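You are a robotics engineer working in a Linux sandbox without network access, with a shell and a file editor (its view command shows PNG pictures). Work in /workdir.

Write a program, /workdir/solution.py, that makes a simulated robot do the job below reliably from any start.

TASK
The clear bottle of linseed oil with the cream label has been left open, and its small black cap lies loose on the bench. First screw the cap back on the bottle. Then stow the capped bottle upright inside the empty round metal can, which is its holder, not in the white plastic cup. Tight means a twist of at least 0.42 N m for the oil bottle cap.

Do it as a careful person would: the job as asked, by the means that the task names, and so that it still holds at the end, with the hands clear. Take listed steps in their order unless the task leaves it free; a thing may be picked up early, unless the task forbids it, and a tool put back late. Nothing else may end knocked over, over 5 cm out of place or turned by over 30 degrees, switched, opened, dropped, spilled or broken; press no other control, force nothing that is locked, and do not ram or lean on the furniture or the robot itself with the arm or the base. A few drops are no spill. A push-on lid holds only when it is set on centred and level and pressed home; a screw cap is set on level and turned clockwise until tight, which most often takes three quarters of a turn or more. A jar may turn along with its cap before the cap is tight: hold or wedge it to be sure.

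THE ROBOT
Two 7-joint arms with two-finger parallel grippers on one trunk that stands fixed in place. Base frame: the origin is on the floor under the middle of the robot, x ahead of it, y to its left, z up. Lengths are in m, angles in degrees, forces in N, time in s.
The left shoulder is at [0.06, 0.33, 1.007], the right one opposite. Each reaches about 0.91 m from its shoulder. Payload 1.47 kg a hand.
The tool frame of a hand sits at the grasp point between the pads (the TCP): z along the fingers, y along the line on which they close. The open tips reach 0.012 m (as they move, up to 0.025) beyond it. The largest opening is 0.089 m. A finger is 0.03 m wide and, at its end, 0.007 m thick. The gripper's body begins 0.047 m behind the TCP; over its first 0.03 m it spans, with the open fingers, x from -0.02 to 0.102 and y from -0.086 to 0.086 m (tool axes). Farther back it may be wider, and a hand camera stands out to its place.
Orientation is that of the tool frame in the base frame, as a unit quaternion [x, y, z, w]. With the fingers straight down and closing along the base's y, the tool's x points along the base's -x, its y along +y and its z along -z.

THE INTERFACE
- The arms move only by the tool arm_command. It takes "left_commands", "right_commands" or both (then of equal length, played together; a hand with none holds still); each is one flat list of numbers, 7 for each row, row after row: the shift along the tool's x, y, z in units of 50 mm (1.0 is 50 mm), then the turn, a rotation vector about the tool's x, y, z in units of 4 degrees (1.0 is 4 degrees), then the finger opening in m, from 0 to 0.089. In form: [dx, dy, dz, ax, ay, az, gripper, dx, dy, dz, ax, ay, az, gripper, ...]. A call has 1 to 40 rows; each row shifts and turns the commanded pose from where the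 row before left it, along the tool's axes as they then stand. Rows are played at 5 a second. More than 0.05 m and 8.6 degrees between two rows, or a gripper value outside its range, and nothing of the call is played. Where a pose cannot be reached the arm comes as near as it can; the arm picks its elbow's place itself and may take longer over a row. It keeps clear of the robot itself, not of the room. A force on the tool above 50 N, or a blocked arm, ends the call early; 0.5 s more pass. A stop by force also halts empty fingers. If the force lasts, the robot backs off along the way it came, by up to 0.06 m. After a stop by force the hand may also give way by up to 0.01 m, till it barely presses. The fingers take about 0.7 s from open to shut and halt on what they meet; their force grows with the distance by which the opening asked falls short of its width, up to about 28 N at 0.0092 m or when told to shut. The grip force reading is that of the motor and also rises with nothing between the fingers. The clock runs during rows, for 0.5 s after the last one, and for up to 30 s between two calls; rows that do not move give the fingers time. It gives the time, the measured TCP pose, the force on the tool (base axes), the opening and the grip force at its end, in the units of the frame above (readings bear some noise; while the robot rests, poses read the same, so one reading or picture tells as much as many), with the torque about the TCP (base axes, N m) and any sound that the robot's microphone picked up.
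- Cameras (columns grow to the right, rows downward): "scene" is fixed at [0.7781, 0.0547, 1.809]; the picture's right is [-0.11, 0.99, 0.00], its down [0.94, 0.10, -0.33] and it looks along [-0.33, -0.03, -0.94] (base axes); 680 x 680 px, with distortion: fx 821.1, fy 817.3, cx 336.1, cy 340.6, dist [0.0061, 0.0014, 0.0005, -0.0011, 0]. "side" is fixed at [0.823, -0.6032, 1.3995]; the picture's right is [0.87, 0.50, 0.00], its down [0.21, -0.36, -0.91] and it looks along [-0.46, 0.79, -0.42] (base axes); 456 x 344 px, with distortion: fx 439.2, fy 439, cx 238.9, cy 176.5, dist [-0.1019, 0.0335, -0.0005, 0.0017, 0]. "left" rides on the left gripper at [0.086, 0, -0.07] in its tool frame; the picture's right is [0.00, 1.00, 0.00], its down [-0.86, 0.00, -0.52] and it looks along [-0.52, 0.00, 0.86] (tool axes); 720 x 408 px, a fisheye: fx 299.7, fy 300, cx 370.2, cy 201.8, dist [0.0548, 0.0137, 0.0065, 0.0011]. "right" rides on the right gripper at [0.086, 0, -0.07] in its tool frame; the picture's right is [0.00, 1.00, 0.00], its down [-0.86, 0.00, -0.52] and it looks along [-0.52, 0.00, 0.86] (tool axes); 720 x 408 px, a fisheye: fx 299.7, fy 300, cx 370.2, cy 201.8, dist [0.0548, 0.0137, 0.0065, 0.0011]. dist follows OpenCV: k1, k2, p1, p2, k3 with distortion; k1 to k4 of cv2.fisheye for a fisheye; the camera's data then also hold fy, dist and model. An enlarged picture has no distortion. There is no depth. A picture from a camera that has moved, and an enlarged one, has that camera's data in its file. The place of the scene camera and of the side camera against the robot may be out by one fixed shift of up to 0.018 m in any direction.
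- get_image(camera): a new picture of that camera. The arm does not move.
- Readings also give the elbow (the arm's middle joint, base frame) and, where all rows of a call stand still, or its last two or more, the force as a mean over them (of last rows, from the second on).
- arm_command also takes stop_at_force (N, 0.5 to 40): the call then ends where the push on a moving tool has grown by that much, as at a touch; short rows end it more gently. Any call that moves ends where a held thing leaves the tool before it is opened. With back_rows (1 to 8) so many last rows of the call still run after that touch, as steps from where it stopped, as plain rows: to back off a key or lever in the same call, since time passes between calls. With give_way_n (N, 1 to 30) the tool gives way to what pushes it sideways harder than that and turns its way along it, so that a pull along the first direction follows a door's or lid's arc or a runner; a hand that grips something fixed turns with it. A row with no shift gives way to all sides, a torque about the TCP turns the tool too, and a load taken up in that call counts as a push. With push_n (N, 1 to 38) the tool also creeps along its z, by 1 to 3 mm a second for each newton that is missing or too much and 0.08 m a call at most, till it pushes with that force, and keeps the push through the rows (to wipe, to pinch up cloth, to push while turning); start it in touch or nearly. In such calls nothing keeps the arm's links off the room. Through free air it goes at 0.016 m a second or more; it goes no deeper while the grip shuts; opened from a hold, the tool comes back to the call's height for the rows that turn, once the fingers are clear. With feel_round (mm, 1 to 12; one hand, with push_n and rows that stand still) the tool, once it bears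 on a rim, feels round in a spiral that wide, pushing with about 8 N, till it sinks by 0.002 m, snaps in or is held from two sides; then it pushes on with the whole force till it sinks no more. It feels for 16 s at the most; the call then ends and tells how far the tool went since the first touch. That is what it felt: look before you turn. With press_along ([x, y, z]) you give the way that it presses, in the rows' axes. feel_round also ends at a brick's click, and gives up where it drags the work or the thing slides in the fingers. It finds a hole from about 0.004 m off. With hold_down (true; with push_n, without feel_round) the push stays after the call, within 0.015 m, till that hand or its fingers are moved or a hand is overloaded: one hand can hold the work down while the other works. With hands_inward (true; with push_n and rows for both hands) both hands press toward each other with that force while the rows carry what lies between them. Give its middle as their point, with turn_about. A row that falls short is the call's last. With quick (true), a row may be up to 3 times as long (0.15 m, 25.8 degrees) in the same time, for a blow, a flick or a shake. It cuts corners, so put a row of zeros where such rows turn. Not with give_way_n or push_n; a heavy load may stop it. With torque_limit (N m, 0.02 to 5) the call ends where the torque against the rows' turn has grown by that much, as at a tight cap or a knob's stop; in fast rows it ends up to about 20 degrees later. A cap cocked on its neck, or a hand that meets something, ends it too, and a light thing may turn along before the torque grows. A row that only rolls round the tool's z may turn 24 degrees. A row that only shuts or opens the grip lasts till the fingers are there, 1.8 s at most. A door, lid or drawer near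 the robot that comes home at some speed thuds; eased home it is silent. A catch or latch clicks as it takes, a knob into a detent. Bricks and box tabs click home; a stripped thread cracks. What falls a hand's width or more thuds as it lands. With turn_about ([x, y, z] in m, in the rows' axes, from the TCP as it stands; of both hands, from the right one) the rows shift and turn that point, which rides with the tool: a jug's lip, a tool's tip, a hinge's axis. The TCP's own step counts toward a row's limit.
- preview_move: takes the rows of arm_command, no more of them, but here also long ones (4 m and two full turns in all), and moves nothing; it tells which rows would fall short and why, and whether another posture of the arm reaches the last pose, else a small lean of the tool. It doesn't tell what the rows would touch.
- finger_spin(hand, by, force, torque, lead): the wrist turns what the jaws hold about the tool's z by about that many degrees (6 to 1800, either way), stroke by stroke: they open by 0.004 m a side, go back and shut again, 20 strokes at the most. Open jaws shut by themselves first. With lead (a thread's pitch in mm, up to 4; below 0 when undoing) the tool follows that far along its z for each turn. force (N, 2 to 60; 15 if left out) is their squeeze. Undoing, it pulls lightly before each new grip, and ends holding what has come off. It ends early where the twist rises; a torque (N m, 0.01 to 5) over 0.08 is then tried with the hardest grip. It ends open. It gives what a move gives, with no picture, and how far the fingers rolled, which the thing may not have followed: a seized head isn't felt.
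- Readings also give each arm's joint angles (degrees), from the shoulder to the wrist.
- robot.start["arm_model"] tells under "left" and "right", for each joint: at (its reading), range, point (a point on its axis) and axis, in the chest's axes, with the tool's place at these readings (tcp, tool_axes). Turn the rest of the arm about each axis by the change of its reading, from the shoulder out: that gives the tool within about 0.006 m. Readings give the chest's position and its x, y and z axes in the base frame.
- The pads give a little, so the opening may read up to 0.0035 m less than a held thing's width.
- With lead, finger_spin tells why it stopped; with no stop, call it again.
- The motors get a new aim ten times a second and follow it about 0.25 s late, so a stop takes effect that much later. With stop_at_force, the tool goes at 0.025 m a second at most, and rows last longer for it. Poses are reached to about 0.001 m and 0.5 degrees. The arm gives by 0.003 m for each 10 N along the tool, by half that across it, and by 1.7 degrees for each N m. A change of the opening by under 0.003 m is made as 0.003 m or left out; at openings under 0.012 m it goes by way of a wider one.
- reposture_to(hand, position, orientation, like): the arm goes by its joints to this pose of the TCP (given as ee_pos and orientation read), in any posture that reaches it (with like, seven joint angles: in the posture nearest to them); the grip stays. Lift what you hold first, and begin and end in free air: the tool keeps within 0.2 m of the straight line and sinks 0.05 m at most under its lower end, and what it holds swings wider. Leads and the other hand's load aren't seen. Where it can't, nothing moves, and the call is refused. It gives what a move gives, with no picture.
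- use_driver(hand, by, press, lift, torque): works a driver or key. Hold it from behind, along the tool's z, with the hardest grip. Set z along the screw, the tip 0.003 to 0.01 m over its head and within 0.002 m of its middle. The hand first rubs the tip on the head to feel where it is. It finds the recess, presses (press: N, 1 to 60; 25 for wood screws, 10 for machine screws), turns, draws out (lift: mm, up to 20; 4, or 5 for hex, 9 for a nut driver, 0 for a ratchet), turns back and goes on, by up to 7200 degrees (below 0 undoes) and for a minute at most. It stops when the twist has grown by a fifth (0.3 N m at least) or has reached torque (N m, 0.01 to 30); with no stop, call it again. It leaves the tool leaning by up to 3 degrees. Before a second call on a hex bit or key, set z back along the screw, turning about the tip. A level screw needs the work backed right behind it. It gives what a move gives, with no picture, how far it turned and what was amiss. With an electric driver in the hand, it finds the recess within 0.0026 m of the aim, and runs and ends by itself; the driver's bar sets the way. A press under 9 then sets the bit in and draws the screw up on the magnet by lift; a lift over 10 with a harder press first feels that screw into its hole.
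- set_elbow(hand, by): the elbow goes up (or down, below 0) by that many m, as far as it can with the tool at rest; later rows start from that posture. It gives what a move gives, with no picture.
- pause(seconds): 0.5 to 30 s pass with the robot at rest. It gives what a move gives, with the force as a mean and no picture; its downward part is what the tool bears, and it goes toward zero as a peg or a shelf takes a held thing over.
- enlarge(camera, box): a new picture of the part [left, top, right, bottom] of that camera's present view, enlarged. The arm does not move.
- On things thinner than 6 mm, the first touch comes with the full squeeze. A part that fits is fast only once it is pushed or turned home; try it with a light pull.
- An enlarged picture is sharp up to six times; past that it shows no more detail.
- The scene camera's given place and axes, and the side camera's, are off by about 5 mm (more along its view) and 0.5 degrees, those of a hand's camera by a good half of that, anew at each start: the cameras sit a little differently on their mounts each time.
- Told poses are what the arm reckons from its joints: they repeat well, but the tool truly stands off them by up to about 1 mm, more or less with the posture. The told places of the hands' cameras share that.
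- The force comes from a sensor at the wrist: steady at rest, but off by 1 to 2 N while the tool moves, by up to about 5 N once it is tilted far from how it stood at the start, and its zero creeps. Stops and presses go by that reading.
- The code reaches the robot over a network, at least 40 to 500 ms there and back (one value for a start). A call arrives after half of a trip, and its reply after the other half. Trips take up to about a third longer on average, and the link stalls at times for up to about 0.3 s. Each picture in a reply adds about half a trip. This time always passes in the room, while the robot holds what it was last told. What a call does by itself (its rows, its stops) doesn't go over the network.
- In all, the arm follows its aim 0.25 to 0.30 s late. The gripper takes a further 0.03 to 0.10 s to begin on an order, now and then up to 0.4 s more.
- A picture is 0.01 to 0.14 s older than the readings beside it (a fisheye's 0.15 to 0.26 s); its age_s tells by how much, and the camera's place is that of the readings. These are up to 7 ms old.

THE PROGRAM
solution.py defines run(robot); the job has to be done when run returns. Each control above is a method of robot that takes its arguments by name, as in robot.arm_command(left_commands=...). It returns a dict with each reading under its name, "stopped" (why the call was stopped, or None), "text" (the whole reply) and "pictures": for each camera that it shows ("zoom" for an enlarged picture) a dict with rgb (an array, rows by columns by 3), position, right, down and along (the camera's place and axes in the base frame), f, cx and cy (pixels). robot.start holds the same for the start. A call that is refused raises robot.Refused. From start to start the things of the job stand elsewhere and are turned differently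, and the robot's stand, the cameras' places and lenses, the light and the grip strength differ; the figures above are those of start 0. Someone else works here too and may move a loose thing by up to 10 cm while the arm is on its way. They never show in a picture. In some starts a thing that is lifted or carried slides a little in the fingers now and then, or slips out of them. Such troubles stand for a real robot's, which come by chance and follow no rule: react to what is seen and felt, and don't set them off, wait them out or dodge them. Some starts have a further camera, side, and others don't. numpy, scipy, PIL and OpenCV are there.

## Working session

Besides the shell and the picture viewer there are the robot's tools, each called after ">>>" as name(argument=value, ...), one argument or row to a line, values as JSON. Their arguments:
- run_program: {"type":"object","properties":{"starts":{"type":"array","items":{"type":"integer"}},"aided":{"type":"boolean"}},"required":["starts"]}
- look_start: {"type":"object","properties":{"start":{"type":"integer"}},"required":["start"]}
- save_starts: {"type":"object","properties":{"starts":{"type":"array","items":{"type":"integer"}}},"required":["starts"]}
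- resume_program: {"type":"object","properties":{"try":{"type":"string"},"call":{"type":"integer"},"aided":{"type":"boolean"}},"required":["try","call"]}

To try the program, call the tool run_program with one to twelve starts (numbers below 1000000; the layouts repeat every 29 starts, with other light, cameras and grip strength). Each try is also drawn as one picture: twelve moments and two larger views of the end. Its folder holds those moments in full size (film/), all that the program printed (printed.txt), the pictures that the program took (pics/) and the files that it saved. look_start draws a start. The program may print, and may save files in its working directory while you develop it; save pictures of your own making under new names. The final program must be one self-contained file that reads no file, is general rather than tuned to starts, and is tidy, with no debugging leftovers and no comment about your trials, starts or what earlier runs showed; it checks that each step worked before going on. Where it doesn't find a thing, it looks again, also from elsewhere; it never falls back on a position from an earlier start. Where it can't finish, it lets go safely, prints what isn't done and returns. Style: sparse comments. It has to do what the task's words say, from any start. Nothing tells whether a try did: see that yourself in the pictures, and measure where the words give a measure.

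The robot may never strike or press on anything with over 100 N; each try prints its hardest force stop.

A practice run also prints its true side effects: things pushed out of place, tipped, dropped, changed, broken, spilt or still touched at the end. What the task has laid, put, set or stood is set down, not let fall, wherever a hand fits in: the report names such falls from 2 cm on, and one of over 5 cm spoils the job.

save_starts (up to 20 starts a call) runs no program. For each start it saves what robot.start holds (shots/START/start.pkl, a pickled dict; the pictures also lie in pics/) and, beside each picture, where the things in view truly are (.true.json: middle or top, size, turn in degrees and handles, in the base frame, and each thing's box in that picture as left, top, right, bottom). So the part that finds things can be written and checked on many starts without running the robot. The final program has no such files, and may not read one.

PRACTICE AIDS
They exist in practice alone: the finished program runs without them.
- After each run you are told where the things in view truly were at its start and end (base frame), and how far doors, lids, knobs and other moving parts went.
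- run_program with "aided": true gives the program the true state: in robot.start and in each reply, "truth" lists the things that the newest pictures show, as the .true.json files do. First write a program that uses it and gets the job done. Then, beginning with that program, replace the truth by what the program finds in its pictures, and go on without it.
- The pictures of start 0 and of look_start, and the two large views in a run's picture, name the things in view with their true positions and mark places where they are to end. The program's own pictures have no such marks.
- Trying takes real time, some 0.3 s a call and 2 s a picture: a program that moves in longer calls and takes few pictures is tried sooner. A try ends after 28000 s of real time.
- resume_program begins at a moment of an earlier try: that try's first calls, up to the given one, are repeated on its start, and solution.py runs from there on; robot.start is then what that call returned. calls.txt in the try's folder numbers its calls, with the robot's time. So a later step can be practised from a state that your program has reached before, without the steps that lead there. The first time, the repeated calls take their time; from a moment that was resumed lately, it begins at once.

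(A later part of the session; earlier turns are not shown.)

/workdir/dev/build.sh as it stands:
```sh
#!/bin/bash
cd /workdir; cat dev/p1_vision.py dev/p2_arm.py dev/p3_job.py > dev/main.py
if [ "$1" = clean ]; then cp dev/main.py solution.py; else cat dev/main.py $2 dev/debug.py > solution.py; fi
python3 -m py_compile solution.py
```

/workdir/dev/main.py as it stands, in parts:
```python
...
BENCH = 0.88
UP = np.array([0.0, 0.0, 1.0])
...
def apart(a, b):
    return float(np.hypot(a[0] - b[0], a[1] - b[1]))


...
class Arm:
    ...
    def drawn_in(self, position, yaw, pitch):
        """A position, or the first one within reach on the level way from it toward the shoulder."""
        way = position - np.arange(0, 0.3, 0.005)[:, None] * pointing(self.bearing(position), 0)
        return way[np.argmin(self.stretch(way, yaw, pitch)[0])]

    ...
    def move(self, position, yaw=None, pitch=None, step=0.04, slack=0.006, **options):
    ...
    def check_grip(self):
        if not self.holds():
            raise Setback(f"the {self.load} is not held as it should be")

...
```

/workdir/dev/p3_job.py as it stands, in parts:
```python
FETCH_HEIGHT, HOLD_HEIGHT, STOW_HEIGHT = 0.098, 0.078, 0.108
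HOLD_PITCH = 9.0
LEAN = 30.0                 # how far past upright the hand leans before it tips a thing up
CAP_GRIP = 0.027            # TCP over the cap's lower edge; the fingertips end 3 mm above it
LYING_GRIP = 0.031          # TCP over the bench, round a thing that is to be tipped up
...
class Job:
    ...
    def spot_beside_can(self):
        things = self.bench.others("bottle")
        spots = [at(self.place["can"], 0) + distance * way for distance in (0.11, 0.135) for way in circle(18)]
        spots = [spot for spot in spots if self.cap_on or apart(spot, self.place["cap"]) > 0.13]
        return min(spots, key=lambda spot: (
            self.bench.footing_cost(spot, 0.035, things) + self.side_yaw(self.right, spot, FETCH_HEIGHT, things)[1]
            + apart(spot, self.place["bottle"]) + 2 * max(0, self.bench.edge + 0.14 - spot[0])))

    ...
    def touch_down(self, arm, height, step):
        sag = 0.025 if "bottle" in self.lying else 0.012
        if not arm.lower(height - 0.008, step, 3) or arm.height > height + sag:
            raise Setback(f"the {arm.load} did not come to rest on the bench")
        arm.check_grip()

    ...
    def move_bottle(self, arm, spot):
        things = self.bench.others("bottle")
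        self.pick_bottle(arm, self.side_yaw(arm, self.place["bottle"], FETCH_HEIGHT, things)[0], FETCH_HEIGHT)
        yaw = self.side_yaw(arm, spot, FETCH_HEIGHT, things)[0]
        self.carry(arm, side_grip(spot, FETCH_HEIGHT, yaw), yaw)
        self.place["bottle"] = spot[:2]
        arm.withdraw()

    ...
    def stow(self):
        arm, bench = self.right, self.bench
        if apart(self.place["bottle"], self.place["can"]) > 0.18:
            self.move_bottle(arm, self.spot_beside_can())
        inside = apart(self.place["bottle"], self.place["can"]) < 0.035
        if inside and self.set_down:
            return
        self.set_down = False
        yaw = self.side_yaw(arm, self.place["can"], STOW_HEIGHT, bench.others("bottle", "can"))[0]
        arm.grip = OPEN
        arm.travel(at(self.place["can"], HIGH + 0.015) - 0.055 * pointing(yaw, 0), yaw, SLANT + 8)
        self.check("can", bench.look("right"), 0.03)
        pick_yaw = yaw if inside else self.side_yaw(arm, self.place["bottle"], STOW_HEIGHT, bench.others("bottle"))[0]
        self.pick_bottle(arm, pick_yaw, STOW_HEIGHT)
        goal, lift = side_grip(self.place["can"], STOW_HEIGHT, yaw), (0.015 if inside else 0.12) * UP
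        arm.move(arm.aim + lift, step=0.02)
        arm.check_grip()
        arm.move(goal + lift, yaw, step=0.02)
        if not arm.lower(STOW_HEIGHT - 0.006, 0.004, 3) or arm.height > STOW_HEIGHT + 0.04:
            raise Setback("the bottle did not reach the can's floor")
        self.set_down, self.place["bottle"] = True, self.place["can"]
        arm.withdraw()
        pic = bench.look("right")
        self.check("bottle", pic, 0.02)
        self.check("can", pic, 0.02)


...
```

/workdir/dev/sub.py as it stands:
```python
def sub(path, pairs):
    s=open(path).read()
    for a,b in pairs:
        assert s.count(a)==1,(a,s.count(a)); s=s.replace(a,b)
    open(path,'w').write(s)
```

>>> run_program(
  starts=[20,21,22,23,24,25,26,27,28,377,378,379],
)

```text
start 20: the program ran to its end; ended at 305 s after 191 calls; force stops 0; side effects: none; picture: runs/049_start20/film.png
truly, at the start (base frame, m): linseed oil bottle middle [0.727, 0.109, 0.964], turned 20.0 degrees; quench can middle [0.483, -0.436, 0.925], turned -158.0 degrees; vice jaw middle [0.433, 0.57, 0.95], slid to -0.0 (shut 0.0, open 0.08); vice screw bar middle [0.358, 0.57, 0.926], turned to 0.0 degrees (shut 0.0, open 200.0)
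truly, at the end (base frame, m): linseed oil bottle middle [0.487, -0.435, 0.968], turned -131.0 degrees; quench can middle [0.483, -0.436, 0.925], turned -158.0 degrees; oil bottle cap middle [0.487, -0.435, 1.048], turned 165.0 degrees; vice jaw middle [0.433, 0.57, 0.95], slid to -0.0 (shut 0.0, open 0.08); vice screw bar middle [0.358, 0.57, 0.926], turned to 0.0 degrees (shut 0.0, open 200.0); cordless drill middle [0.722, -0.546, 0.991], turned -120.0 degrees; mixing cup middle [0.63, -0.1, 0.918], turned -180.0 degrees
truly, parts that move: vice jaw slides from 0 (shut) to 80 (open) mm: -0 at the start, -0 to -0 on the way, -0 at the end; vice screw bar turns from 0 (shut) to 200 (open) degrees: 0 at the start, 0 to 0 on the way, 0 at the end; left side bench drawer slides from 0 (shut) to 385 (open) mm: 0 at the start, 0 to 0 on the way, 0 at the end; right side bench drawer slides from 0 (shut) to 385 (open) mm: 0 at the start, 0 to 0 on the way, 0 at the end
Setback: stopped in row 6 (right hand): the held thing left the tool; the commanded pose is now the measured one
Setback: stopped in row 6 (right hand): the held thing left the tool; the commanded pose is now the measured one
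Done: the cap is tight and the bottle stands in the can.

start 21: the program ran to its end; ended at 235 s after 154 calls; force stops 0; side effects: none; picture: runs/049_start21/film.png
truly, at the start (base frame, m): linseed oil bottle middle [0.644, 0.046, 0.964], turned -36.0 degrees; quench can middle [0.713, -0.231, 0.925], turned 76.0 degrees
truly, at the end (base frame, m): linseed oil bottle middle [0.717, -0.231, 0.968], turned -36.0 degrees; quench can middle [0.713, -0.231, 0.925], turned 76.0 degrees; oil bottle cap middle [0.717, -0.231, 1.048], turned -70.0 degrees; vice jaw middle [0.433, 0.62, 0.95], slid to -0.0 (shut 0.0, open 0.08); cordless drill middle [0.722, -0.496, 0.991], turned -120.0 degrees; vice screw bar middle [0.358, 0.62, 0.926], turned to 0.0 degrees (shut 0.0, open 200.0)
truly, parts that move: vice jaw slides from 0 (shut) to 80 (open) mm: -0 at the start, -0 to -0 on the way, -0 at the end; vice screw bar turns from 0 (shut) to 200 (open) degrees: 0 at the start, 0 to 0 on the way, 0 at the end
Setback: stopped in row 6 (right hand): the held thing left the tool; the commanded pose is now the measured one
Done: the cap is tight and the bottle stands in the can.

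start 22: the program ran to its end; ended at 207 s after 132 calls; force stops 0; side effects: none; picture: runs/049_start22/film.png
truly, at the start (base frame, m): linseed oil bottle middle [0.723, 0.026, 0.964], turned -8.0 degrees; quench can middle [0.592, -0.361, 0.925], turned -158.0 degrees
truly, at the end (base frame, m): linseed oil bottle middle [0.591, -0.361, 0.968], turned -73.0 degrees; quench can middle [0.592, -0.361, 0.925], turned -158.0 degrees; oil bottle cap middle [0.591, -0.361, 1.048], turned -114.0 degrees; vice jaw middle [0.483, 0.57, 0.95], slid to -0.0 (shut 0.0, open 0.08); vice screw bar middle [0.408, 0.57, 0.926], turned to 0.0 degrees (shut 0.0, open 200.0)
truly, parts that move: vice jaw slides from 0 (shut) to 80 (open) mm: -0 at the start, -0 to -0 on the way, -0 at the end; vice screw bar turns from 0 (shut) to 200 (open) degrees: 0 at the start, 0 to 0 on the way, 0 at the end; left side bench drawer slides from 0 (shut) to 385 (open) mm: 0 at the start, 0 to 0 on the way, 0 at the end
Done: the cap is tight and the bottle stands in the can.

start 23: the program ran to its end; ended at 207 s after 131 calls; force stops 0; side effects: none; picture: runs/049_start23/film.png
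truly, at the start (base frame, m): linseed oil bottle middle [0.769, 0.149, 0.964], turned 96.0 degrees; quench can middle [0.484, -0.079, 0.925], turned 138.0 degrees; oil bottle cap middle [0.55, 0.2, 0.888], turned 180.0 degrees; mixing cup middle [0.63, -0.05, 0.918], turned 180.0 degrees
truly, at the end (base frame, m): linseed oil bottle middle [0.485, -0.079, 0.968], turned 16.0 degrees; quench can middle [0.484, -0.079, 0.925], turned 138.0 degrees; oil bottle cap middle [0.485, -0.079, 1.048], turned -100.0 degrees; vice jaw middle [0.433, 0.62, 0.95], slid to -0.0 (shut 0.0, open 0.08); cordless drill middle [0.722, -0.496, 0.991], turned -120.0 degrees; vice screw bar middle [0.358, 0.62, 0.926], turned to 0.0 degrees (shut 0.0, open 200.0)
truly, parts that move: vice jaw slides from 0 (shut) to 80 (open) mm: -0 at the start, -0 to -0 on the way, -0 at the end; vice screw bar turns from 0 (shut) to 200 (open) degrees: 0 at the start, 0 to 0 on the way, 0 at the end
Done: the cap is tight and the bottle stands in the can.

start 24: the program ran to its end; ended at 207 s after 132 calls; force stops 0; side effects: none; picture: runs/049_start24/film.png
truly, at the start (base frame, m): linseed oil bottle middle [0.723, 0.116, 0.964], turned 15.0 degrees; quench can middle [0.601, -0.299, 0.925], turned 146.0 degrees; mixing cup middle [0.68, -0.05, 0.918], turned 180.0 degrees
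truly, at the end (base frame, m): linseed oil bottle middle [0.599, -0.299, 0.968], turned -54.0 degrees; quench can middle [0.601, -0.299, 0.925], turned 146.0 degrees; oil bottle cap middle [0.599, -0.299, 1.048], turned -106.0 degrees; vice jaw middle [0.483, 0.62, 0.95], slid to -0.0 (shut 0.0, open 0.08); vice screw bar middle [0.408, 0.62, 0.926], turned to 0.0 degrees (shut 0.0, open 200.0); cordless drill middle [0.772, -0.496, 0.991], turned -120.0 degrees
truly, parts that move: vice jaw slides from 0 (shut) to 80 (open) mm: -0 at the start, -0 to -0 on the way, -0 at the end; vice screw bar turns from 0 (shut) to 200 (open) degrees: 0 at the start, 0 to 0 on the way, 0 at the end; left side bench drawer slides from 0 (shut) to 385 (open) mm: 0 at the start, 0 to 0 on the way, 0 at the end
Done: the cap is tight and the bottle stands in the can.

start 25: the program ran to its end; ended at 222 s after 139 calls; force stops 0; side effects: none; picture: runs/049_start25/film.png
truly, at the start (base frame, m): linseed oil bottle middle [0.805, 0.114, 0.964], turned -126.0 degrees; quench can middle [0.752, -0.227, 0.925], turned 71.0 degrees; vice screw bar middle [0.408, 0.62, 0.926], turned to 0.0 degrees (shut 0.0, open 200.0); vice jaw middle [0.483, 0.62, 0.95], slid to -0.0 (shut 0.0, open 0.08)
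truly, at the end (base frame, m): linseed oil bottle middle [0.753, -0.226, 0.968], turned -157.0 degrees; quench can middle [0.752, -0.227, 0.925], turned 71.0 degrees; oil bottle cap middle [0.753, -0.226, 1.048], turned -56.0 degrees; vice jaw middle [0.483, 0.62, 0.95], slid to -0.0 (shut 0.0, open 0.08); vice screw bar middle [0.408, 0.62, 0.926], turned to 0.0 degrees (shut 0.0, open 200.0); cordless drill middle [0.772, -0.496, 0.991], turned -120.0 degrees
truly, parts that move: vice screw bar turns from 0 (shut) to 200 (open) degrees: 0 at the start, 0 to 0 on the way, 0 at the end; vice jaw slides from 0 (shut) to 80 (open) mm: -0 at the start, -0 to -0 on the way, -0 at the end; left side bench drawer slides from 0 (shut) to 385 (open) mm: 0 at the start, 0 to 0 on the way, 0 at the end
Done: the cap is tight and the bottle stands in the can.

start 26: the program ran to its end; ended at 191 s after 139 calls; force stops 0; side effects: none; picture: runs/049_start26/film.png
truly, at the start (base frame, m): linseed oil bottle middle [0.638, 0.178, 0.964], turned -122.0 degrees; quench can middle [0.603, -0.256, 0.925], turned 44.0 degrees; oil bottle cap middle [0.55, 0.2, 0.888], turned 180.0 degrees
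truly, at the end (base frame, m): linseed oil bottle middle [0.604, -0.259, 0.968], turned 156.0 degrees; quench can middle [0.603, -0.256, 0.925], turned 44.0 degrees; oil bottle cap middle [0.604, -0.259, 1.048], turned -100.0 degrees; vice jaw middle [0.433, 0.62, 0.95], slid to -0.0 (shut 0.0, open 0.08); cordless drill middle [0.722, -0.496, 0.991], turned -120.0 degrees; vice screw bar middle [0.358, 0.62, 0.926], turned to 0.0 degrees (shut 0.0, open 200.0)
truly, parts that move: vice jaw slides from 0 (shut) to 80 (open) mm: -0 at the start, -0 to -0 on the way, -0 at the end; vice screw bar turns from 0 (shut) to 200 (open) degrees: 0 at the start, 0 to 0 on the way, 0 at the end; left side bench drawer slides from 0 (shut) to 385 (open) mm: 0 at the start, 0 to 0 on the way, 0 at the end
Done: the cap is tight and the bottle stands in the can.

start 27: the program ran to its end; ended at 194 s after 115 calls; force stops 0; side effects: none; picture: runs/049_start27/film.png
truly, at the start (base frame, m): linseed oil bottle middle [0.709, 0.088, 0.964], turned -126.0 degrees; quench can middle [0.507, -0.142, 0.925], turned 18.0 degrees; oil bottle cap middle [0.55, 0.15, 0.888], turned -180.0 degrees; mixing cup middle [0.63, -0.1, 0.918], turned -180.0 degrees
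truly, at the end (base frame, m): linseed oil bottle middle [0.507, -0.143, 0.968], turned 177.0 degrees; quench can middle [0.507, -0.142, 0.925], turned 18.0 degrees; oil bottle cap middle [0.507, -0.143, 1.048], turned -101.0 degrees; vice jaw middle [0.433, 0.57, 0.95], slid to -0.0 (shut 0.0, open 0.08); vice screw bar middle [0.358, 0.57, 0.926], turned to 0.0 degrees (shut 0.0, open 200.0); cordless drill middle [0.722, -0.546, 0.991], turned -120.0 degrees; mixing cup middle [0.63, -0.1, 0.918], turned -180.0 degrees
truly, parts that move: vice jaw slides from 0 (shut) to 80 (open) mm: -0 at the start, -0 to -0 on the way, -0 at the end; vice screw bar turns from 0 (shut) to 200 (open) degrees: 0 at the start, 0 to 0 on the way, 0 at the end
Done: the cap is tight and the bottle stands in the can.

start 28: the program ran to its end; ended at 225 s after 138 calls; force stops 0; side effects: none; picture: runs/049_start28/film.png
truly, at the start (base frame, m): linseed oil bottle middle [0.675, 0.045, 0.964], turned 43.0 degrees; quench can middle [0.704, -0.233, 0.925], turned -30.0 degrees
truly, at the end (base frame, m): linseed oil bottle middle [0.705, -0.23, 0.968], turned 24.0 degrees; quench can middle [0.704, -0.233, 0.925], turned -30.0 degrees; oil bottle cap middle [0.705, -0.23, 1.048], turned -81.0 degrees; vice jaw middle [0.483, 0.62, 0.95], slid to -0.0 (shut 0.0, open 0.08); vice screw bar middle [0.408, 0.62, 0.926], turned to 0.0 degrees (shut 0.0, open 200.0); cordless drill middle [0.772, -0.496, 0.991], turned -120.0 degrees
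truly, parts that move: vice jaw slides from 0 (shut) to 80 (open) mm: -0 at the start, -0 to -0 on the way, -0 at the end; vice screw bar turns from 0 (shut) to 200 (open) degrees: 0 at the start, 0 to 0 on the way, 0 at the end; left side bench drawer slides from 0 (shut) to 385 (open) mm: 0 at the start, 0 to 0 on the way, 0 at the end; right side bench drawer slides from 0 (shut) to 385 (open) mm: 0 at the start, 0 to 0 on the way, 0 at the end
Done: the cap is tight and the bottle stands in the can.

start 377: the program ran to its end; ended at 258 s after 136 calls; force stops 0; side effects: none; picture: runs/049_start377/film.png
truly, at the start (base frame, m): linseed oil bottle middle [0.692, 0.105, 0.964], turned -152.0 degrees; quench can middle [0.532, -0.164, 0.925], turned 55.0 degrees; oil bottle cap middle [0.6, 0.25, 0.888], turned -180.0 degrees; mixing cup middle [0.68, 0.0, 0.918], turned -180.0 degrees
truly, at the end (base frame, m): linseed oil bottle middle [0.531, -0.163, 0.968], turned 103.0 degrees; quench can middle [0.532, -0.164, 0.925], turned 55.0 degrees; oil bottle cap middle [0.531, -0.163, 1.048], turned -170.0 degrees; cordless drill middle [0.772, -0.446, 0.991], turned -120.0 degrees; vice jaw middle [0.483, 0.67, 0.95], slid to -0.0 (shut 0.0, open 0.08); vice screw bar middle [0.408, 0.67, 0.926], turned to 0.0 degrees (shut 0.0, open 200.0)
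truly, parts that move: vice jaw slides from 0 (shut) to 80 (open) mm: -0 at the start, -0 to -0 on the way, -0 at the end; vice screw bar turns from 0 (shut) to 200 (open) degrees: 0 at the start, 0 to 0 on the way, 0 at the end; left side bench drawer slides from 0 (shut) to 385 (open) mm: 0 at the start, 0 to 0 on the way, 0 at the end; right side bench drawer slides from 0 (shut) to 385 (open) mm: 0 at the start, 0 to 0 on the way, 0 at the end
Done: the cap is tight and the bottle stands in the can.

start 378: the program ran to its end; ended at 202 s after 132 calls; force stops 0; side effects: none; picture: runs/049_start378/film.png
truly, at the start (base frame, m): linseed oil bottle middle [0.793, 0.023, 0.964], turned -132.0 degrees; quench can middle [0.561, -0.036, 0.925], turned -119.0 degrees; mixing cup middle [0.68, -0.1, 0.918], turned 180.0 degrees; oil bottle cap middle [0.6, 0.15, 0.888], turned 180.0 degrees
truly, at the end (base frame, m): linseed oil bottle middle [0.563, -0.033, 0.968], turned -145.0 degrees; quench can middle [0.561, -0.036, 0.925], turned -119.0 degrees; vice jaw middle [0.483, 0.57, 0.95], slid to -0.0 (shut 0.0, open 0.08); oil bottle cap middle [0.563, -0.033, 1.048], turned -150.0 degrees; vice screw bar middle [0.408, 0.57, 0.926], turned to 0.0 degrees (shut 0.0, open 200.0)
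truly, parts that move: vice jaw slides from 0 (shut) to 80 (open) mm: -0 at the start, -0 to -0 on the way, -0 at the end; vice screw bar turns from 0 (shut) to 200 (open) degrees: 0 at the start, 0 to 0 on the way, 0 at the end; left side bench drawer slides from 0 (shut) to 385 (open) mm: 0 at the start, 0 to 0 on the way, 0 at the end; right side bench drawer slides from 0 (shut) to 385 (open) mm: 0 at the start, 0 to 0 on the way, 0 at the end
Done: the cap is tight and the bottle stands in the can.

start 379: the program ran to its end; ended at 176 s after 109 calls; force stops 0; side effects: none; picture: runs/049_start379/film.png
truly, at the start (base frame, m): linseed oil bottle middle [0.72, 0.071, 0.964], turned -157.0 degrees; quench can middle [0.493, -0.062, 0.925], turned 32.0 degrees; oil bottle cap middle [0.55, 0.2, 0.888], turned 180.0 degrees; mixing cup middle [0.63, -0.05, 0.918], turned 180.0 degrees
truly, at the end (base frame, m): linseed oil bottle middle [0.494, -0.064, 0.968], turned 132.0 degrees; quench can middle [0.493, -0.062, 0.925], turned 32.0 degrees; oil bottle cap middle [0.494, -0.064, 1.048], turned -83.0 degrees; vice jaw middle [0.433, 0.62, 0.95], slid to -0.0 (shut 0.0, open 0.08); cordless drill middle [0.722, -0.496, 0.991], turned -120.0 degrees; vice screw bar middle [0.358, 0.62, 0.926], turned to 0.0 degrees (shut 0.0, open 200.0)
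truly, parts that move: vice jaw slides from 0 (shut) to 80 (open) mm: -0 at the start, -0 to -0 on the way, -0 at the end; vice screw bar turns from 0 (shut) to 200 (open) degrees: 0 at the start, 0 to 0 on the way, 0 at the end
Done: the cap is tight and the bottle stands in the can.
```

View /workdir/runs/049_start20/film.png

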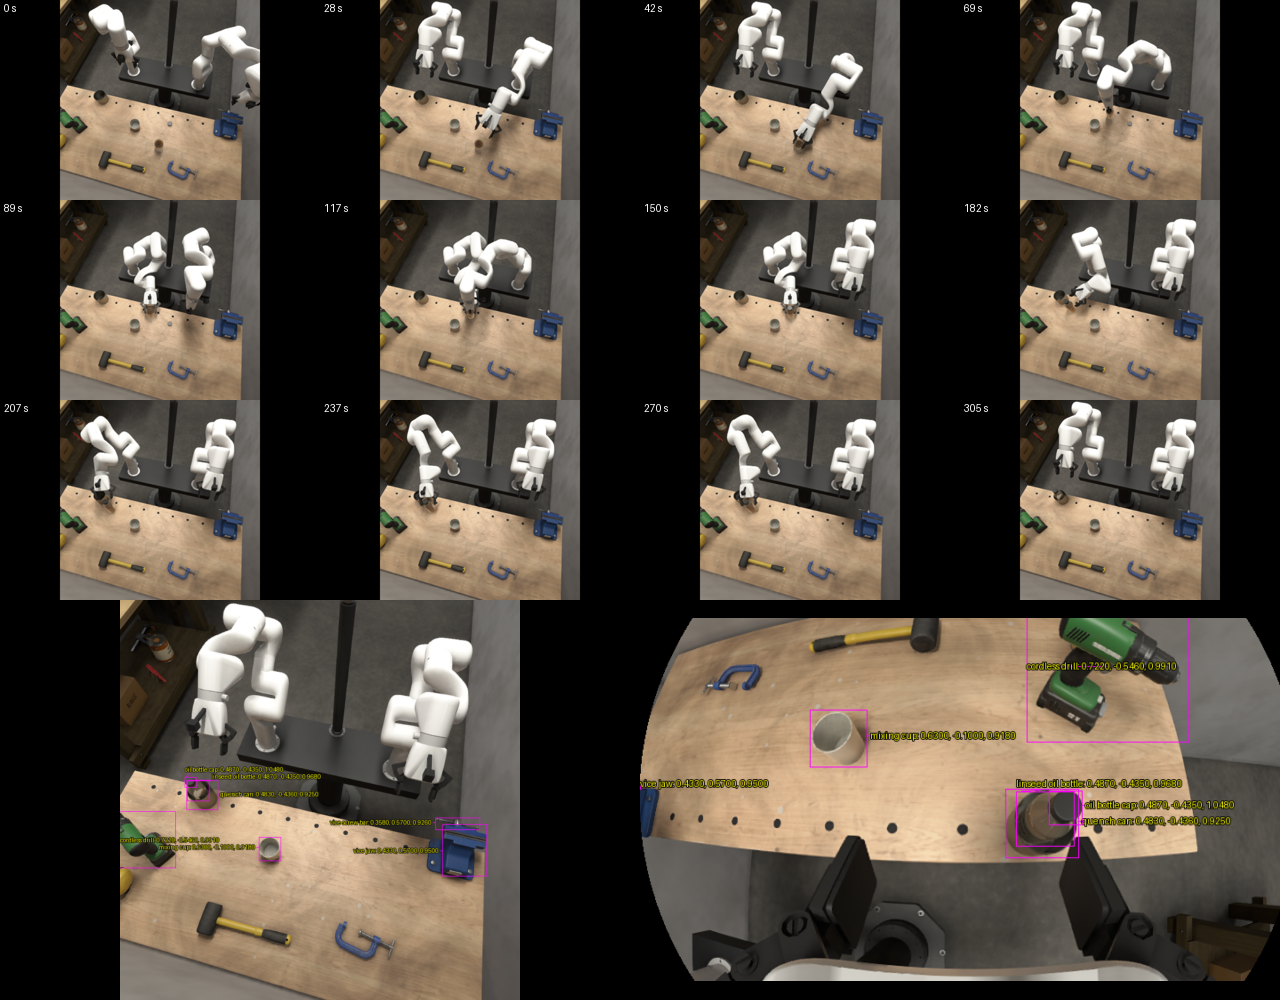

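```bash
cd /workdir; ls runs/049_start20 runs/049_start20/film; head -5 runs/049_start20/calls.txt | cut -c1-260; grep -n -i "left the tool" -B3 -A4 runs/049_start20/calls.txt | cut -c1-260; echo; sed -n 100,150p runs/049_start20/calls.txt | cut -c1-200
```

```text
runs/049_start20:
calls.txt
film
film.png
pics
printed.txt
solution.py

runs/049_start20/film:
00_0s.png
01_28s.png
02_42s.png
03_69s.png
04_89s.png
05_117s.png
06_150s.png
07_182s.png
08_207s.png
09_237s.png
10_270s.png
11_305s.png
1 2.3 s pause
2 4.4 s arm_command
3 10.8 s arm_command
4 12.2 s pause
5 14.1 s arm_command

100 168.4 s arm_command
101 169.6 s arm_command
102 172.8 s arm_command
103 175.9 s arm_command
104 179.1 s arm_command
105 180.7 s arm_command
106 182.4 s arm_command
107 184.3 s arm_command
108 186.0 s arm_command
109 186.4 s get_image
110 189.7 s arm_command
111 190.1 s get_image
112 190.7 s enlarge
113 192.8 s arm_command
114 193.2 s get_image
115 195.3 s arm_command
116 195.7 s get_image
117 196.3 s get_image
118 196.8 s enlarge
119 197.4 s enlarge
120 199.2 s arm_command
121 201.3 s arm_command
122 203.6 s arm_command
123 205.0 s pause
124 206.9 s arm_command
125 208.8 s arm_command
126 209.9 s arm_command
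127 211.7 s arm_command
128 213.2 s arm_command
129 217.6 s reposture_to
130 219.0 s pause
131 220.3 s pause
132 220.7 s get_image
133 221.6 s enlarge
134 222.1 s enlarge
135 222.9 s enlarge
136 223.7 s enlarge
137 226.7 s arm_command
138 227.1 s get_image
139 230.4 s arm_command
140 230.8 s get_image
141 231.4 s enlarge
142 233.5 s arm_command
143 233.9 s get_image
144 236.0 s arm_command
145 236.4 s get_image
146 236.9 s get_image
147 237.5 s enlarge
148 238.1 s enlarge
149 239.8 s arm_command
150 241.3 s arm_command
```

```bash
cd /workdir && for d in runs/*; do n=$(grep -c "left the tool" $d/printed.txt 2>/dev/null); if [ "${n:-0}" != 0 ]; then echo "$d: $(grep -o 'row [0-9]* ([a-z]* hand): the held' $d/printed.txt | sed 's/: the held//; s/ hand//' | tr '\n' ';')"; fi; done; echo; ls runs | cut -c1-3 | uniq -c | tr '\n' ';'
```

```text
runs/013_start2: row 5 (right);
runs/013_start4: row 6 (right);row 4 (right);
runs/013_start5: row 5 (right);
runs/013_start6: row 5 (right);
runs/014_start4: row 5 (right);
runs/016_start4: row 4 (right);row 5 (right);row 5 (right);row 5 (right);row 5 (right);
runs/021_start13: row 7 (left);row 5 (right);
runs/022_start134: row 5 (right);row 4 (right);
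runs/022_start97: row 7 (left);
runs/031_start117: row 11 (left);
runs/036_start119: row 11 (left);row 9 (left);row 9 (left);row 6 (left);
runs/037_start119: row 5 (right);
runs/038_start134: row 5 (right);row 5 (right);row 5 (right);
runs/039_start303: row 5 (right);
runs/040_start305: row 4 (right);row 5 (right);row 5 (right);
runs/042_start236: row 1 (left);row 7 (right);
runs/042_start305: row 5 (right);row 5 (right);
runs/043_start236: row 12 (right);
runs/044_start324: row 6 (right);
runs/046_start333: row 7 (right);row 5 (right);
runs/048_start356: row 8 (left);
runs/048_start364: row 5 (right);row 5 (right);
runs/049_start20: row 6 (right);row 6 (right);
runs/049_start21: row 6 (right);

      1 002;      1 003;      1 004;      1 005;      1 006;      1 007;      1 008;      1 011;      2 012;     12 013;      1 014;      1 015;      1 016;      1 017;      1 018;      1 019;      1 020;     12 021;     12 022;      1 028;      1 029;      1 030;      3 031;      3 032;      4 033;      1 034;      6 035;      6 036;      6 037;     12 038;      6 039;      1 040;      1 041;      4 042;      1 043;     12 044;      7 045;     12 046;      1 047;     12 048;     12 049;
```

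```bash
cd /workdir && for r in $(ls runs | cut -c1-3 | uniq); do d=$(ls -d runs/${r}_* | head -1); echo "$r: $(grep -n -i 'SKIM\|just over the bench\|0.008 \* UP\|low over\|CARRY *=' $d/solution.py | head -3 | cut -c1-150 | tr '\n' '|')"; done | awk '{k=$0; sub(/^[0-9]+: /,"",k); gsub(/[0-9]+:/,"",k); if(k!=p) print; p=k}'; ls dev | tr '\n' ' '; ls *.md dev/*.md dev/*.txt 2>/dev/null
```

```text
012: 557:        """Take a held thing to a goal just over the bench, round whatever is in the way."""|567:        via, lift = (middle, 0.11 * UP) if blocked else (vias[best], 0.008 * UP)|
031: 775:        """Take a held thing to a goal just over the bench, round whatever is in the way, or else over it."""|786:        via, lift = (middle, 0.11 * UP) if over else (vias[best], 0.008 * UP)|
033: 788:        """Take a held thing to a goal just over the bench, round whatever is in the way, or else over it."""|799:        via, lift = (middle, 0.11 * UP) if over else (vias[best], 0.008 * UP)|864:            arm.move(middle + offset + 0.008 * UP, pitch=DOWN + LEAN - turn, step=0.01)|
041: 
042: 803:        """Take a held thing to a goal just over the bench, round whatever is in the way, or else over it."""|813:        via, lift = (middle, 0.11 * UP) if over else (vias[best], 0.008 * UP)|882:            arm.move(middle + offset + 0.008 * UP, pitch=DOWN + LEAN - turn, step=0.01)|
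047: 
048: 820:        """Take a held thing to a goal just over the bench, round whatever is in the way, or else over it."""|830:        via, lift = (middle, 0.11 * UP) if over else (vias[best], 0.008 * UP)|900:            arm.move(middle + offset + 0.008 * UP, pitch=DOWN + LEAN - turn, step=0.01)|
base.py build.sh debug.py main.py mont.py moved.py p1_vision.py p1_vision_v2.py p1_vision_v3.py p1_vision_v4.py p2_arm.py p2_arm_v1.py p2_arm_v2.py p2_arm_v3.py p2_arm_v4.py p3_job.py p3_job_v1.py p3_job_v2.py p3_job_v3.py p3_job_v4.py picof.py postures.py show.sh slides.py sol_dbg_v4.py solution_v4_clean.py sub.py t_false.py t_lying.py t_plan3.py t_spots.py t_static.py truth.py util.py x1.py x10.py x2.py x3.py x4.py x5.py x6.py x7.py x8.py x9.py xlog.py 
```

```bash
cd /workdir && d=$(ls -d runs/012_* | head -1); grep -n "def stow" -A32 $d/solution.py | cut -c1-170; for r in $(ls runs | cut -c1-3 | uniq); do d=$(ls -d runs/${r}_* | head -1); echo -n "$r:$(grep -c 'spot_beside_can\|> 0.18' $d/solution.py) "; done; echo; grep -l -i "slid\|left the tool" runs/00*/printed.txt runs/01[12]*/printed.txt; for d in runs/042_start236 runs/043_start236 runs/046_start333 runs/048_start356 runs/036_start119 runs/044_start324; do echo "== $d"; grep -B2 "left the tool" $d/log.txt | cut -c1-230 | head -14; done
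```

```text
732:    def stow(self):
733-        arm, bench = self.right, self.bench
734-        bench.update("can", bench.look("scene"))
735-        can_yaw = self.side_yaw(arm, self.place["can"], STOW_HEIGHT, bench.others("can", "bottle"))[0]
736-        arm.grip = OPEN
737-        arm.travel(at(self.place["can"], HIGH) - 0.05 * pointing(can_yaw, 0), can_yaw, SLANT + 8)
738-        can_view = bench.look("right")
739-        if bench.update("can", can_view) is None:
740-            raise Setback("the can is not where it was")
741-        yaw = self.side_yaw(arm, self.place["bottle"], STOW_HEIGHT, bench.others("bottle"))[0]
742-        self.reach_bottle(arm, yaw, STOW_HEIGHT)
743-        self.clasp_bottle(arm)
744-        pic = bench.look("right")
745-        held = arm.position + 0.005 * pointing(yaw, SLANT)
746-        fit = bench.find(pic, CAPPED, held, 0.012)
747-        if fit:
748-            sight = pic["position"] + (at(fit.xy, CAPPED.top) - pic["position"]) / fit.scale
749-            bench.mount["right"] += bench.camera_axes(pic).T @ (at(held, CAPPED.top) - sight)
750-            bench.update("can", bench.corrected(can_view), 0.02)
751-        print("right mount", (bench.mount["right"] * 1000).round(1), self.place["can"])
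752-        can_yaw = self.side_yaw(arm, self.place["can"], STOW_HEIGHT, bench.others("can", "bottle"))[0]
753-        goal = side_grip(self.place["can"], STOW_HEIGHT, can_yaw, SLANT)
754-        arm.move(arm.aim + 0.108 * UP, step=0.02)
755-        arm.move(goal + 0.108 * UP, can_yaw, step=0.03)
756-        bench.look("right")
757-        touched = arm.lower(goal[2] - BENCH - 0.004, 0.004, 3)
758-        print("lowered", arm.position[2] - goal[2])
759-        if not touched or arm.position[2] > goal[2] + 0.03:
760-            raise Setback("the bottle did not reach the can's floor")
761-        self.place["bottle"] = self.place["can"]
762-        self.withdraw(arm)
763-        self.check("bottle", arm, 0.02)
764-        self.check("can", arm, 0.02)
002:0 003:0 004:0 005:0 006:0 007:0 008:0 011:0 012:0 013:0 014:0 015:0 016:0 017:0 018:0 019:0 020:0 021:3 022:3 028:3 029:3 030:3 031:4 032:4 033:4 034:4 035:4 036:4 037:4 038:4 039:4 040:4 041:0 042:4 043:4 044:4 045:4 046:4 047:0 048:4 049:4 
== runs/042_start236
181 set_grip<clasp<pick_cap  t324.4 l [0.6019,0.2006,0.9064] F[0.6,-0.7,0.3] w0.0336 g28.1 q[36,22,-25,101,10,60,93]  #cap[0.602,0.2,0.888]^0
182 move<seat_cap  t326.7 l [0.6018,0.201,1.1135] F[0.6,-0.6,-0.1] w0.0319 g2.1 q[32,20,-26,69,8,93,95]  #cap[0.604,0.199,1.017]^13
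183 move<seat_cap  t327.7 l [0.6007,0.1944,1.1144] F[0.7,-0.8,0.2] w0.0 g22.5 q[33,20,-26,69,8,93,97] heard: thud | stopped in row 1 (left hand): the held thing left the tool; the commanded pose is now the measured one #cap[0.674,
>> Setback: stopped in row 1 (left hand): the held thing left the tool; the commanded pose is now the measured one
--
369 set_grip<clasp<pick_bottle<stow  t662.0 r [0.6185,-0.1685,0.9901] F[0.0,0.1,-0.1] w0.0644 g0.1 q[48,14,-13,130,63,-37,-34] 
370 set_grip<clasp<pick_bottle<stow  t663.5 r [0.6185,-0.1686,0.9901] F[-0.2,0.0,-0.1] w0.0583 g28.4 q[48,14,-13,130,63,-37,-34]  #cap[0.623,-0.169,1.044]^0
371 move<stow  t665.9 r [0.6195,-0.1675,1.1096] F[0.2,-0.1,-0.3] w0.0 g22.1 q[49,6,-13,110,103,-35,-83] heard: thud | stopped in row 7 (right hand): the held thing left the tool; the commanded pose is now the measured one #bottle[
>> Setback: stopped in row 7 (right hand): the held thing left the tool; the commanded pose is now the measured one
== runs/043_start236
69 set_grip<clasp<pick_lying<stand_bottle_up  t793.7 r [0.5693,-0.3735,0.9101] F[0.0,0.5,0.1] w0.0647 g0.1 q[18,4,-27,127,27,39,-68]  #bottle[0.601,-0.35,0.91]^90 #cap[0.662,-0.299,0.91]^90
70 set_grip<clasp<pick_lying<stand_bottle_up  t795.7 r [0.5693,-0.3736,0.9102] F[-0.2,0.2,0.1] w0.0577 g27.7 q[18,4,-27,127,27,39,-68]  #bottle[0.6,-0.349,0.909]^90 #cap[0.661,-0.298,0.909]^90
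71 move<carry<stand_bottle_up  t799.5 r [0.5686,-0.3738,1.0205] F[0.1,0.2,-0.1] w0.0165 g2.9 q[17,-4,-27,117,16,54,-57] stopped in row 12 (right hand): the held thing left the tool; the commanded pose is now the measured one #bott
>> Setback: stopped in row 12 (right hand): the held thing left the tool; the commanded pose is now the measured one
== runs/046_start333
117 set_grip<clasp<pick_bottle<stow  t183.6 r [0.5342,-0.1855,0.9903] F[-0.1,0.2,-0.1] w0.0643 g0.1 q[40,18,8,122,97,-63,-45] 
118 set_grip<clasp<pick_bottle<stow  t185.5 r [0.5342,-0.1852,0.9906] F[0.2,0.4,-0.1] w0.0585 g27.9 q[40,18,8,122,96,-63,-45]  #cap[0.537,-0.187,1.044]^0
119 move<stow  t188.1 r [0.534,-0.1849,1.111] F[0.0,0.1,-0.3] w0.0197 g2.8 q[37,10,10,107,108,-67,-70] heard: thud,thud | stopped in row 7 (right hand): the held thing left the tool; the commanded pose is now the measured one #bot
>> Setback: stopped in row 7 (right hand): the held thing left the tool; the commanded pose is now the measured one
--
180 set_grip<clasp<pick_bottle<stow  t284.6 r [0.5983,-0.4323,0.9909] F[-0.2,0.2,-0.2] w0.0649 g0.0 q[-12,2,1,150,-2,-35,1] 
181 set_grip<clasp<pick_bottle<stow  t285.9 r [0.5982,-0.4324,0.991] F[0.1,0.3,2.5] w0.0592 g28.1 q[-12,2,1,150,-2,-35,1] 
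182 move<stow  t287.6 r [0.5979,-0.4328,1.0599] F[0.3,0.2,-2.5] w0.0333 g27.4 q[-12,-9,0,147,-4,-21,3] stopped in row 5 (right hand): the held thing left the tool; the commanded pose is now the measured one #bottle[0.601,-0.433,0.
>> Setback: stopped in row 5 (right hand): the held thing left the tool; the commanded pose is now the measured one
== runs/048_start356
74 rest<clear_hand  
75 move<take_back<clear_hand  t100.5 l [0.5297,0.0764,1.1156] F[0.1,-0.1,0.1] w0.0333 g28.0 q[43,13,-18,76,4,91,147]  #bottle[0.53,0.077,0.964]^0 #cap[0.533,0.072,1.087]^0
76 move<take_back<clear_hand  t102.5 l [0.5461,0.2262,1.1143] F[0.2,0.1,0.5] w0.0 g22.5 q[34,5,-24,87,2,88,132] heard: thud | stopped in row 8 (left hand): the held thing left the tool; the commanded pose is now the measured one #
>> Setback: stopped in row 8 (left hand): the held thing left the tool; the commanded pose is now the measured one
== runs/036_start119
>> tipping 0.06852732524243833 [0.588 0.23  0.911] 0.0
>> carry 0.0 True [0.55504093 0.18981752 0.911     ] [0.568 0.23  0.911] 0.0
121 move<carry<stand_bottle_up  t172.9 l [0.5436,0.1502,1.0092] F[0.2,-0.2,-0.2] w0.012 g2.9 q[34,7,-15,102,2,71,103] stopped in row 11 (left hand): the held thing left the tool; the commanded pose is now the measured one #bottle[
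>> Setback: stopped in row 11 (left hand): the held thing left the tool; the commanded pose is now the measured one
--
>> tipping 0.07360615337376772 [0.588 0.23  0.911] 0.0
>> carry 0.0 True [0.53806462 0.19255611 0.911     ] [0.568 0.23  0.911] 0.0
150 move<carry<stand_bottle_up  t205.1 l [0.508,0.1551,0.9848] F[-0.4,-0.1,0.1] w0.0 g22.4 q[31,2,-10,112,0,66,108] stopped in row 9 (left hand): the held thing left the tool; the commanded pose is now the measured one #bottle[0.5
>> Setback: stopped in row 9 (left hand): the held thing left the tool; the commanded pose is now the measured one
--
>> tipping 0.07033818579802334 [0.588 0.23  0.911] 0.0
>> carry 0.0 True [0.54595196 0.1925416  0.911     ] [0.568 0.23  0.911] 0.0
180 move<carry<stand_bottle_up  t239.2 l [0.5244,0.1543,0.9872] F[-0.4,0.0,-0.5] w0.0 g20.9 q[29,4,-8,109,1,67,107] stopped in row 9 (left hand): the held thing left the tool; the commanded pose is now the measured one #bottle[0.5
>> Setback: stopped in row 9 (left hand): the held thing left the tool; the commanded pose is now the measured one
== runs/044_start324
129 set_grip<clasp<pick_bottle<stow  t204.6 r [0.56,-0.1751,0.9905] F[-0.5,-0.2,-0.4] w0.0648 g0.0 q[-48,-20,68,136,148,13,-131] 
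130 set_grip<clasp<pick_bottle<stow  t206.6 r [0.5602,-0.175,0.9906] F[-1.5,0.8,2.3] w0.0597 g27.7 q[-47,-20,67,136,149,12,-133]  #cap[0.565,-0.174,1.044]^0
131 move<stow  t208.6 r [0.5606,-0.1744,1.0816] F[-0.8,0.2,-0.5] w0.0 g21.9 q[-11,-17,36,131,117,-2,-105] stopped in row 6 (right hand): the held thing left the tool; the commanded pose is now the measured one #bottle[0.568,-0.179
>> Setback: stopped in row 6 (right hand): the held thing left the tool; the commanded pose is now the measured one
```

```bash
cd /workdir && cat dev/debug.py dev/xlog.py dev/show.sh; python3 - <<'E'
import sys; sys.path.insert(0,'dev')
from sub import sub
sub('dev/p3_job.py',[
("HOLD_PITCH = 9.0\n","HOLD_PITCH = 9.0\nCARRY_LIFT, RIM_LIFT = 0.045, 0.12      # these clear the loose cap and the can's rim, even after a slide in the fingers\n"),
("""        \"\"\"Take a held thing to a goal just over the bench, round whatever is in the way, or else over it.\"\"\"""",
 """        \"\"\"Lift a held thing and take it to a goal, round whatever is in the way, or else over it.\"\"\""""),
("""        via, lift = (middle, 0.11 * UP) if over else (vias[best], 0.008 * UP)
        arm.move(arm.drawn_in(start + lift, arm.yaw, arm.pitch), step=0.01)
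        arm.move(via + lift, (arm.yaw + yaw) / 2, step=0.015)
        arm.move(goal + lift, yaw, step=0.015)
        self.touch_down(arm, goal[2] - BENCH, 0.004 if over else 0.001)
""","""        via, lift = (middle, RIM_LIFT * UP) if over else (vias[best], CARRY_LIFT * UP)
        stages = arm.drawn_in(start + lift, arm.yaw, arm.pitch), via + lift, goal + lift
        for position, turn in zip(stages, np.linspace(arm.yaw, yaw, 3)):
            arm.move(position, turn, step=0.01)
            arm.check_grip()
        self.touch_down(arm, goal[2] - BENCH, 0.003)
"""),
("""        if apart(self.place["bottle"], self.place["can"]) > 0.18:
            self.move_bottle(arm, self.spot_beside_can())
""",""),
("(0.015 if inside else 0.12) * UP","(0.015 if inside else RIM_LIFT) * UP"),
])
E
dev/build.sh dbg dev/xlog.py
```

```text
class _Spy:
    def __init__(s, robot):
        s._r = robot; s.start = robot.start; s.Refused = robot.Refused; s.n = 0; s.log = open('log.txt', 'w'); s.seen = {}
        for c in ('scene', 'left', 'right'):
            if c not in s.start.setdefault('pictures', {}): s.start['pictures'][c] = robot.get_image(camera=c)['pictures'][c]
    def __getattr__(s, name):
        f = getattr(s._r, name)
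        def g(**kw):
            import sys
            fr = sys._getframe(1); who = []
            while fr and fr.f_code.co_name not in ('run', 'work', 'attempt'): who.append(fr.f_code.co_name); fr = fr.f_back
            s.n += 1
            o = f(**kw)
            h = kw.get('hand') or ('left' if 'left_commands' in kw else 'right' if 'right_commands' in kw else None)
            line = f"{s.n} {'<'.join(w for w in who if w not in ('play', 'head_for'))} {kw.get('camera', '')}"
            if h and 't' in o:
                line += f" t{o['t']} {h[0]} {o[h + '_ee_pos']} F{o[h + '_ft_force']} w{o[h + '_gripper_width']} g{o[h + '_grasp_force']} q{[round(a) for a in o[h + '_joint angles']]}"
            if 't' in o:
                line += ' ' + ' | '.join(l for l in o['text'].split('\n') if not l.startswith(('left_', 'right_', 'chest', 't:', 'left joints', 'right joints')))
            for t in o.get('truth', []):
                k = t['name'].split()[-1]
                v = (t['centre'], t.get('tilt'))
                if k in ('bottle', 'cap', 'can', 'cup') and s.seen.get(k) != v:
                    s.seen[k] = v; line += f' #{k}{v[0]}^{v[1]}'
            s.log.write(line.replace(', ', ',') + '\n'); s.log.flush()
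            return o
        return g


_run = run
def run(robot):
    global print
    import builtins
    spy = _Spy(robot)
    def print(*a, **k):
        builtins.print('>>', *a, file=spy.log)
        if str(a[0])[:1].isupper() and a[0] != 'Found': builtins.print(*a, **k)
    find = Bench.find
    def logged(self, pic, shape, near=None, radius=0.13):
        r = find(self, pic, shape, near, radius)
        spy.log.write(f"   find {pic['camera']} r{shape.radius} h{shape.top:.3f} -> {r and (r.xy.round(4).tolist(), np.round(r[1:], 3).tolist())}\n")
        return r
    Bench.find = logged
    _run(spy)


_hcd = held_cap_depth
def held_cap_depth(pic, tcp):
    r = _hcd(pic, tcp); print("cap depth", round(r, 4), "edge", round(tcp[2] - BENCH - r, 4)); return r
def _wrap(cls, name, show):
    f = getattr(cls, name)
    def g(self, *a, **k):
        r = f(self, *a, **k); print(name, show(self, r)); return r
    g.__name__ = name
    setattr(cls, name, g)
_wrap(Job, "calibrate_left_camera", lambda s, r: ((s.bench.mount["left"] * 1000).round(1), s.place["bottle"]))
_wrap(Job, "survey", lambda s, r: ({n: xy.round(3).tolist() for n, xy in s.place.items()}, s.bench.edge, s.lying))
_wrap(Job, "work_place", lambda s, r: r)
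_wrap(Job, "screw_stroke", lambda s, r: round(r, 2))
_wrap(Job, "tighten", lambda s, r: round(s.turned))
#!/bin/bash
grep -vE 'enlarge|^ +find|^[0-9]+ rest<|look<' $1/log.txt | sed -E 's/<(g|stow|survey)\b//g; s/; the commanded pose[^#]*//; s/np.float64//g' | cut -c1-${2:-260}
```

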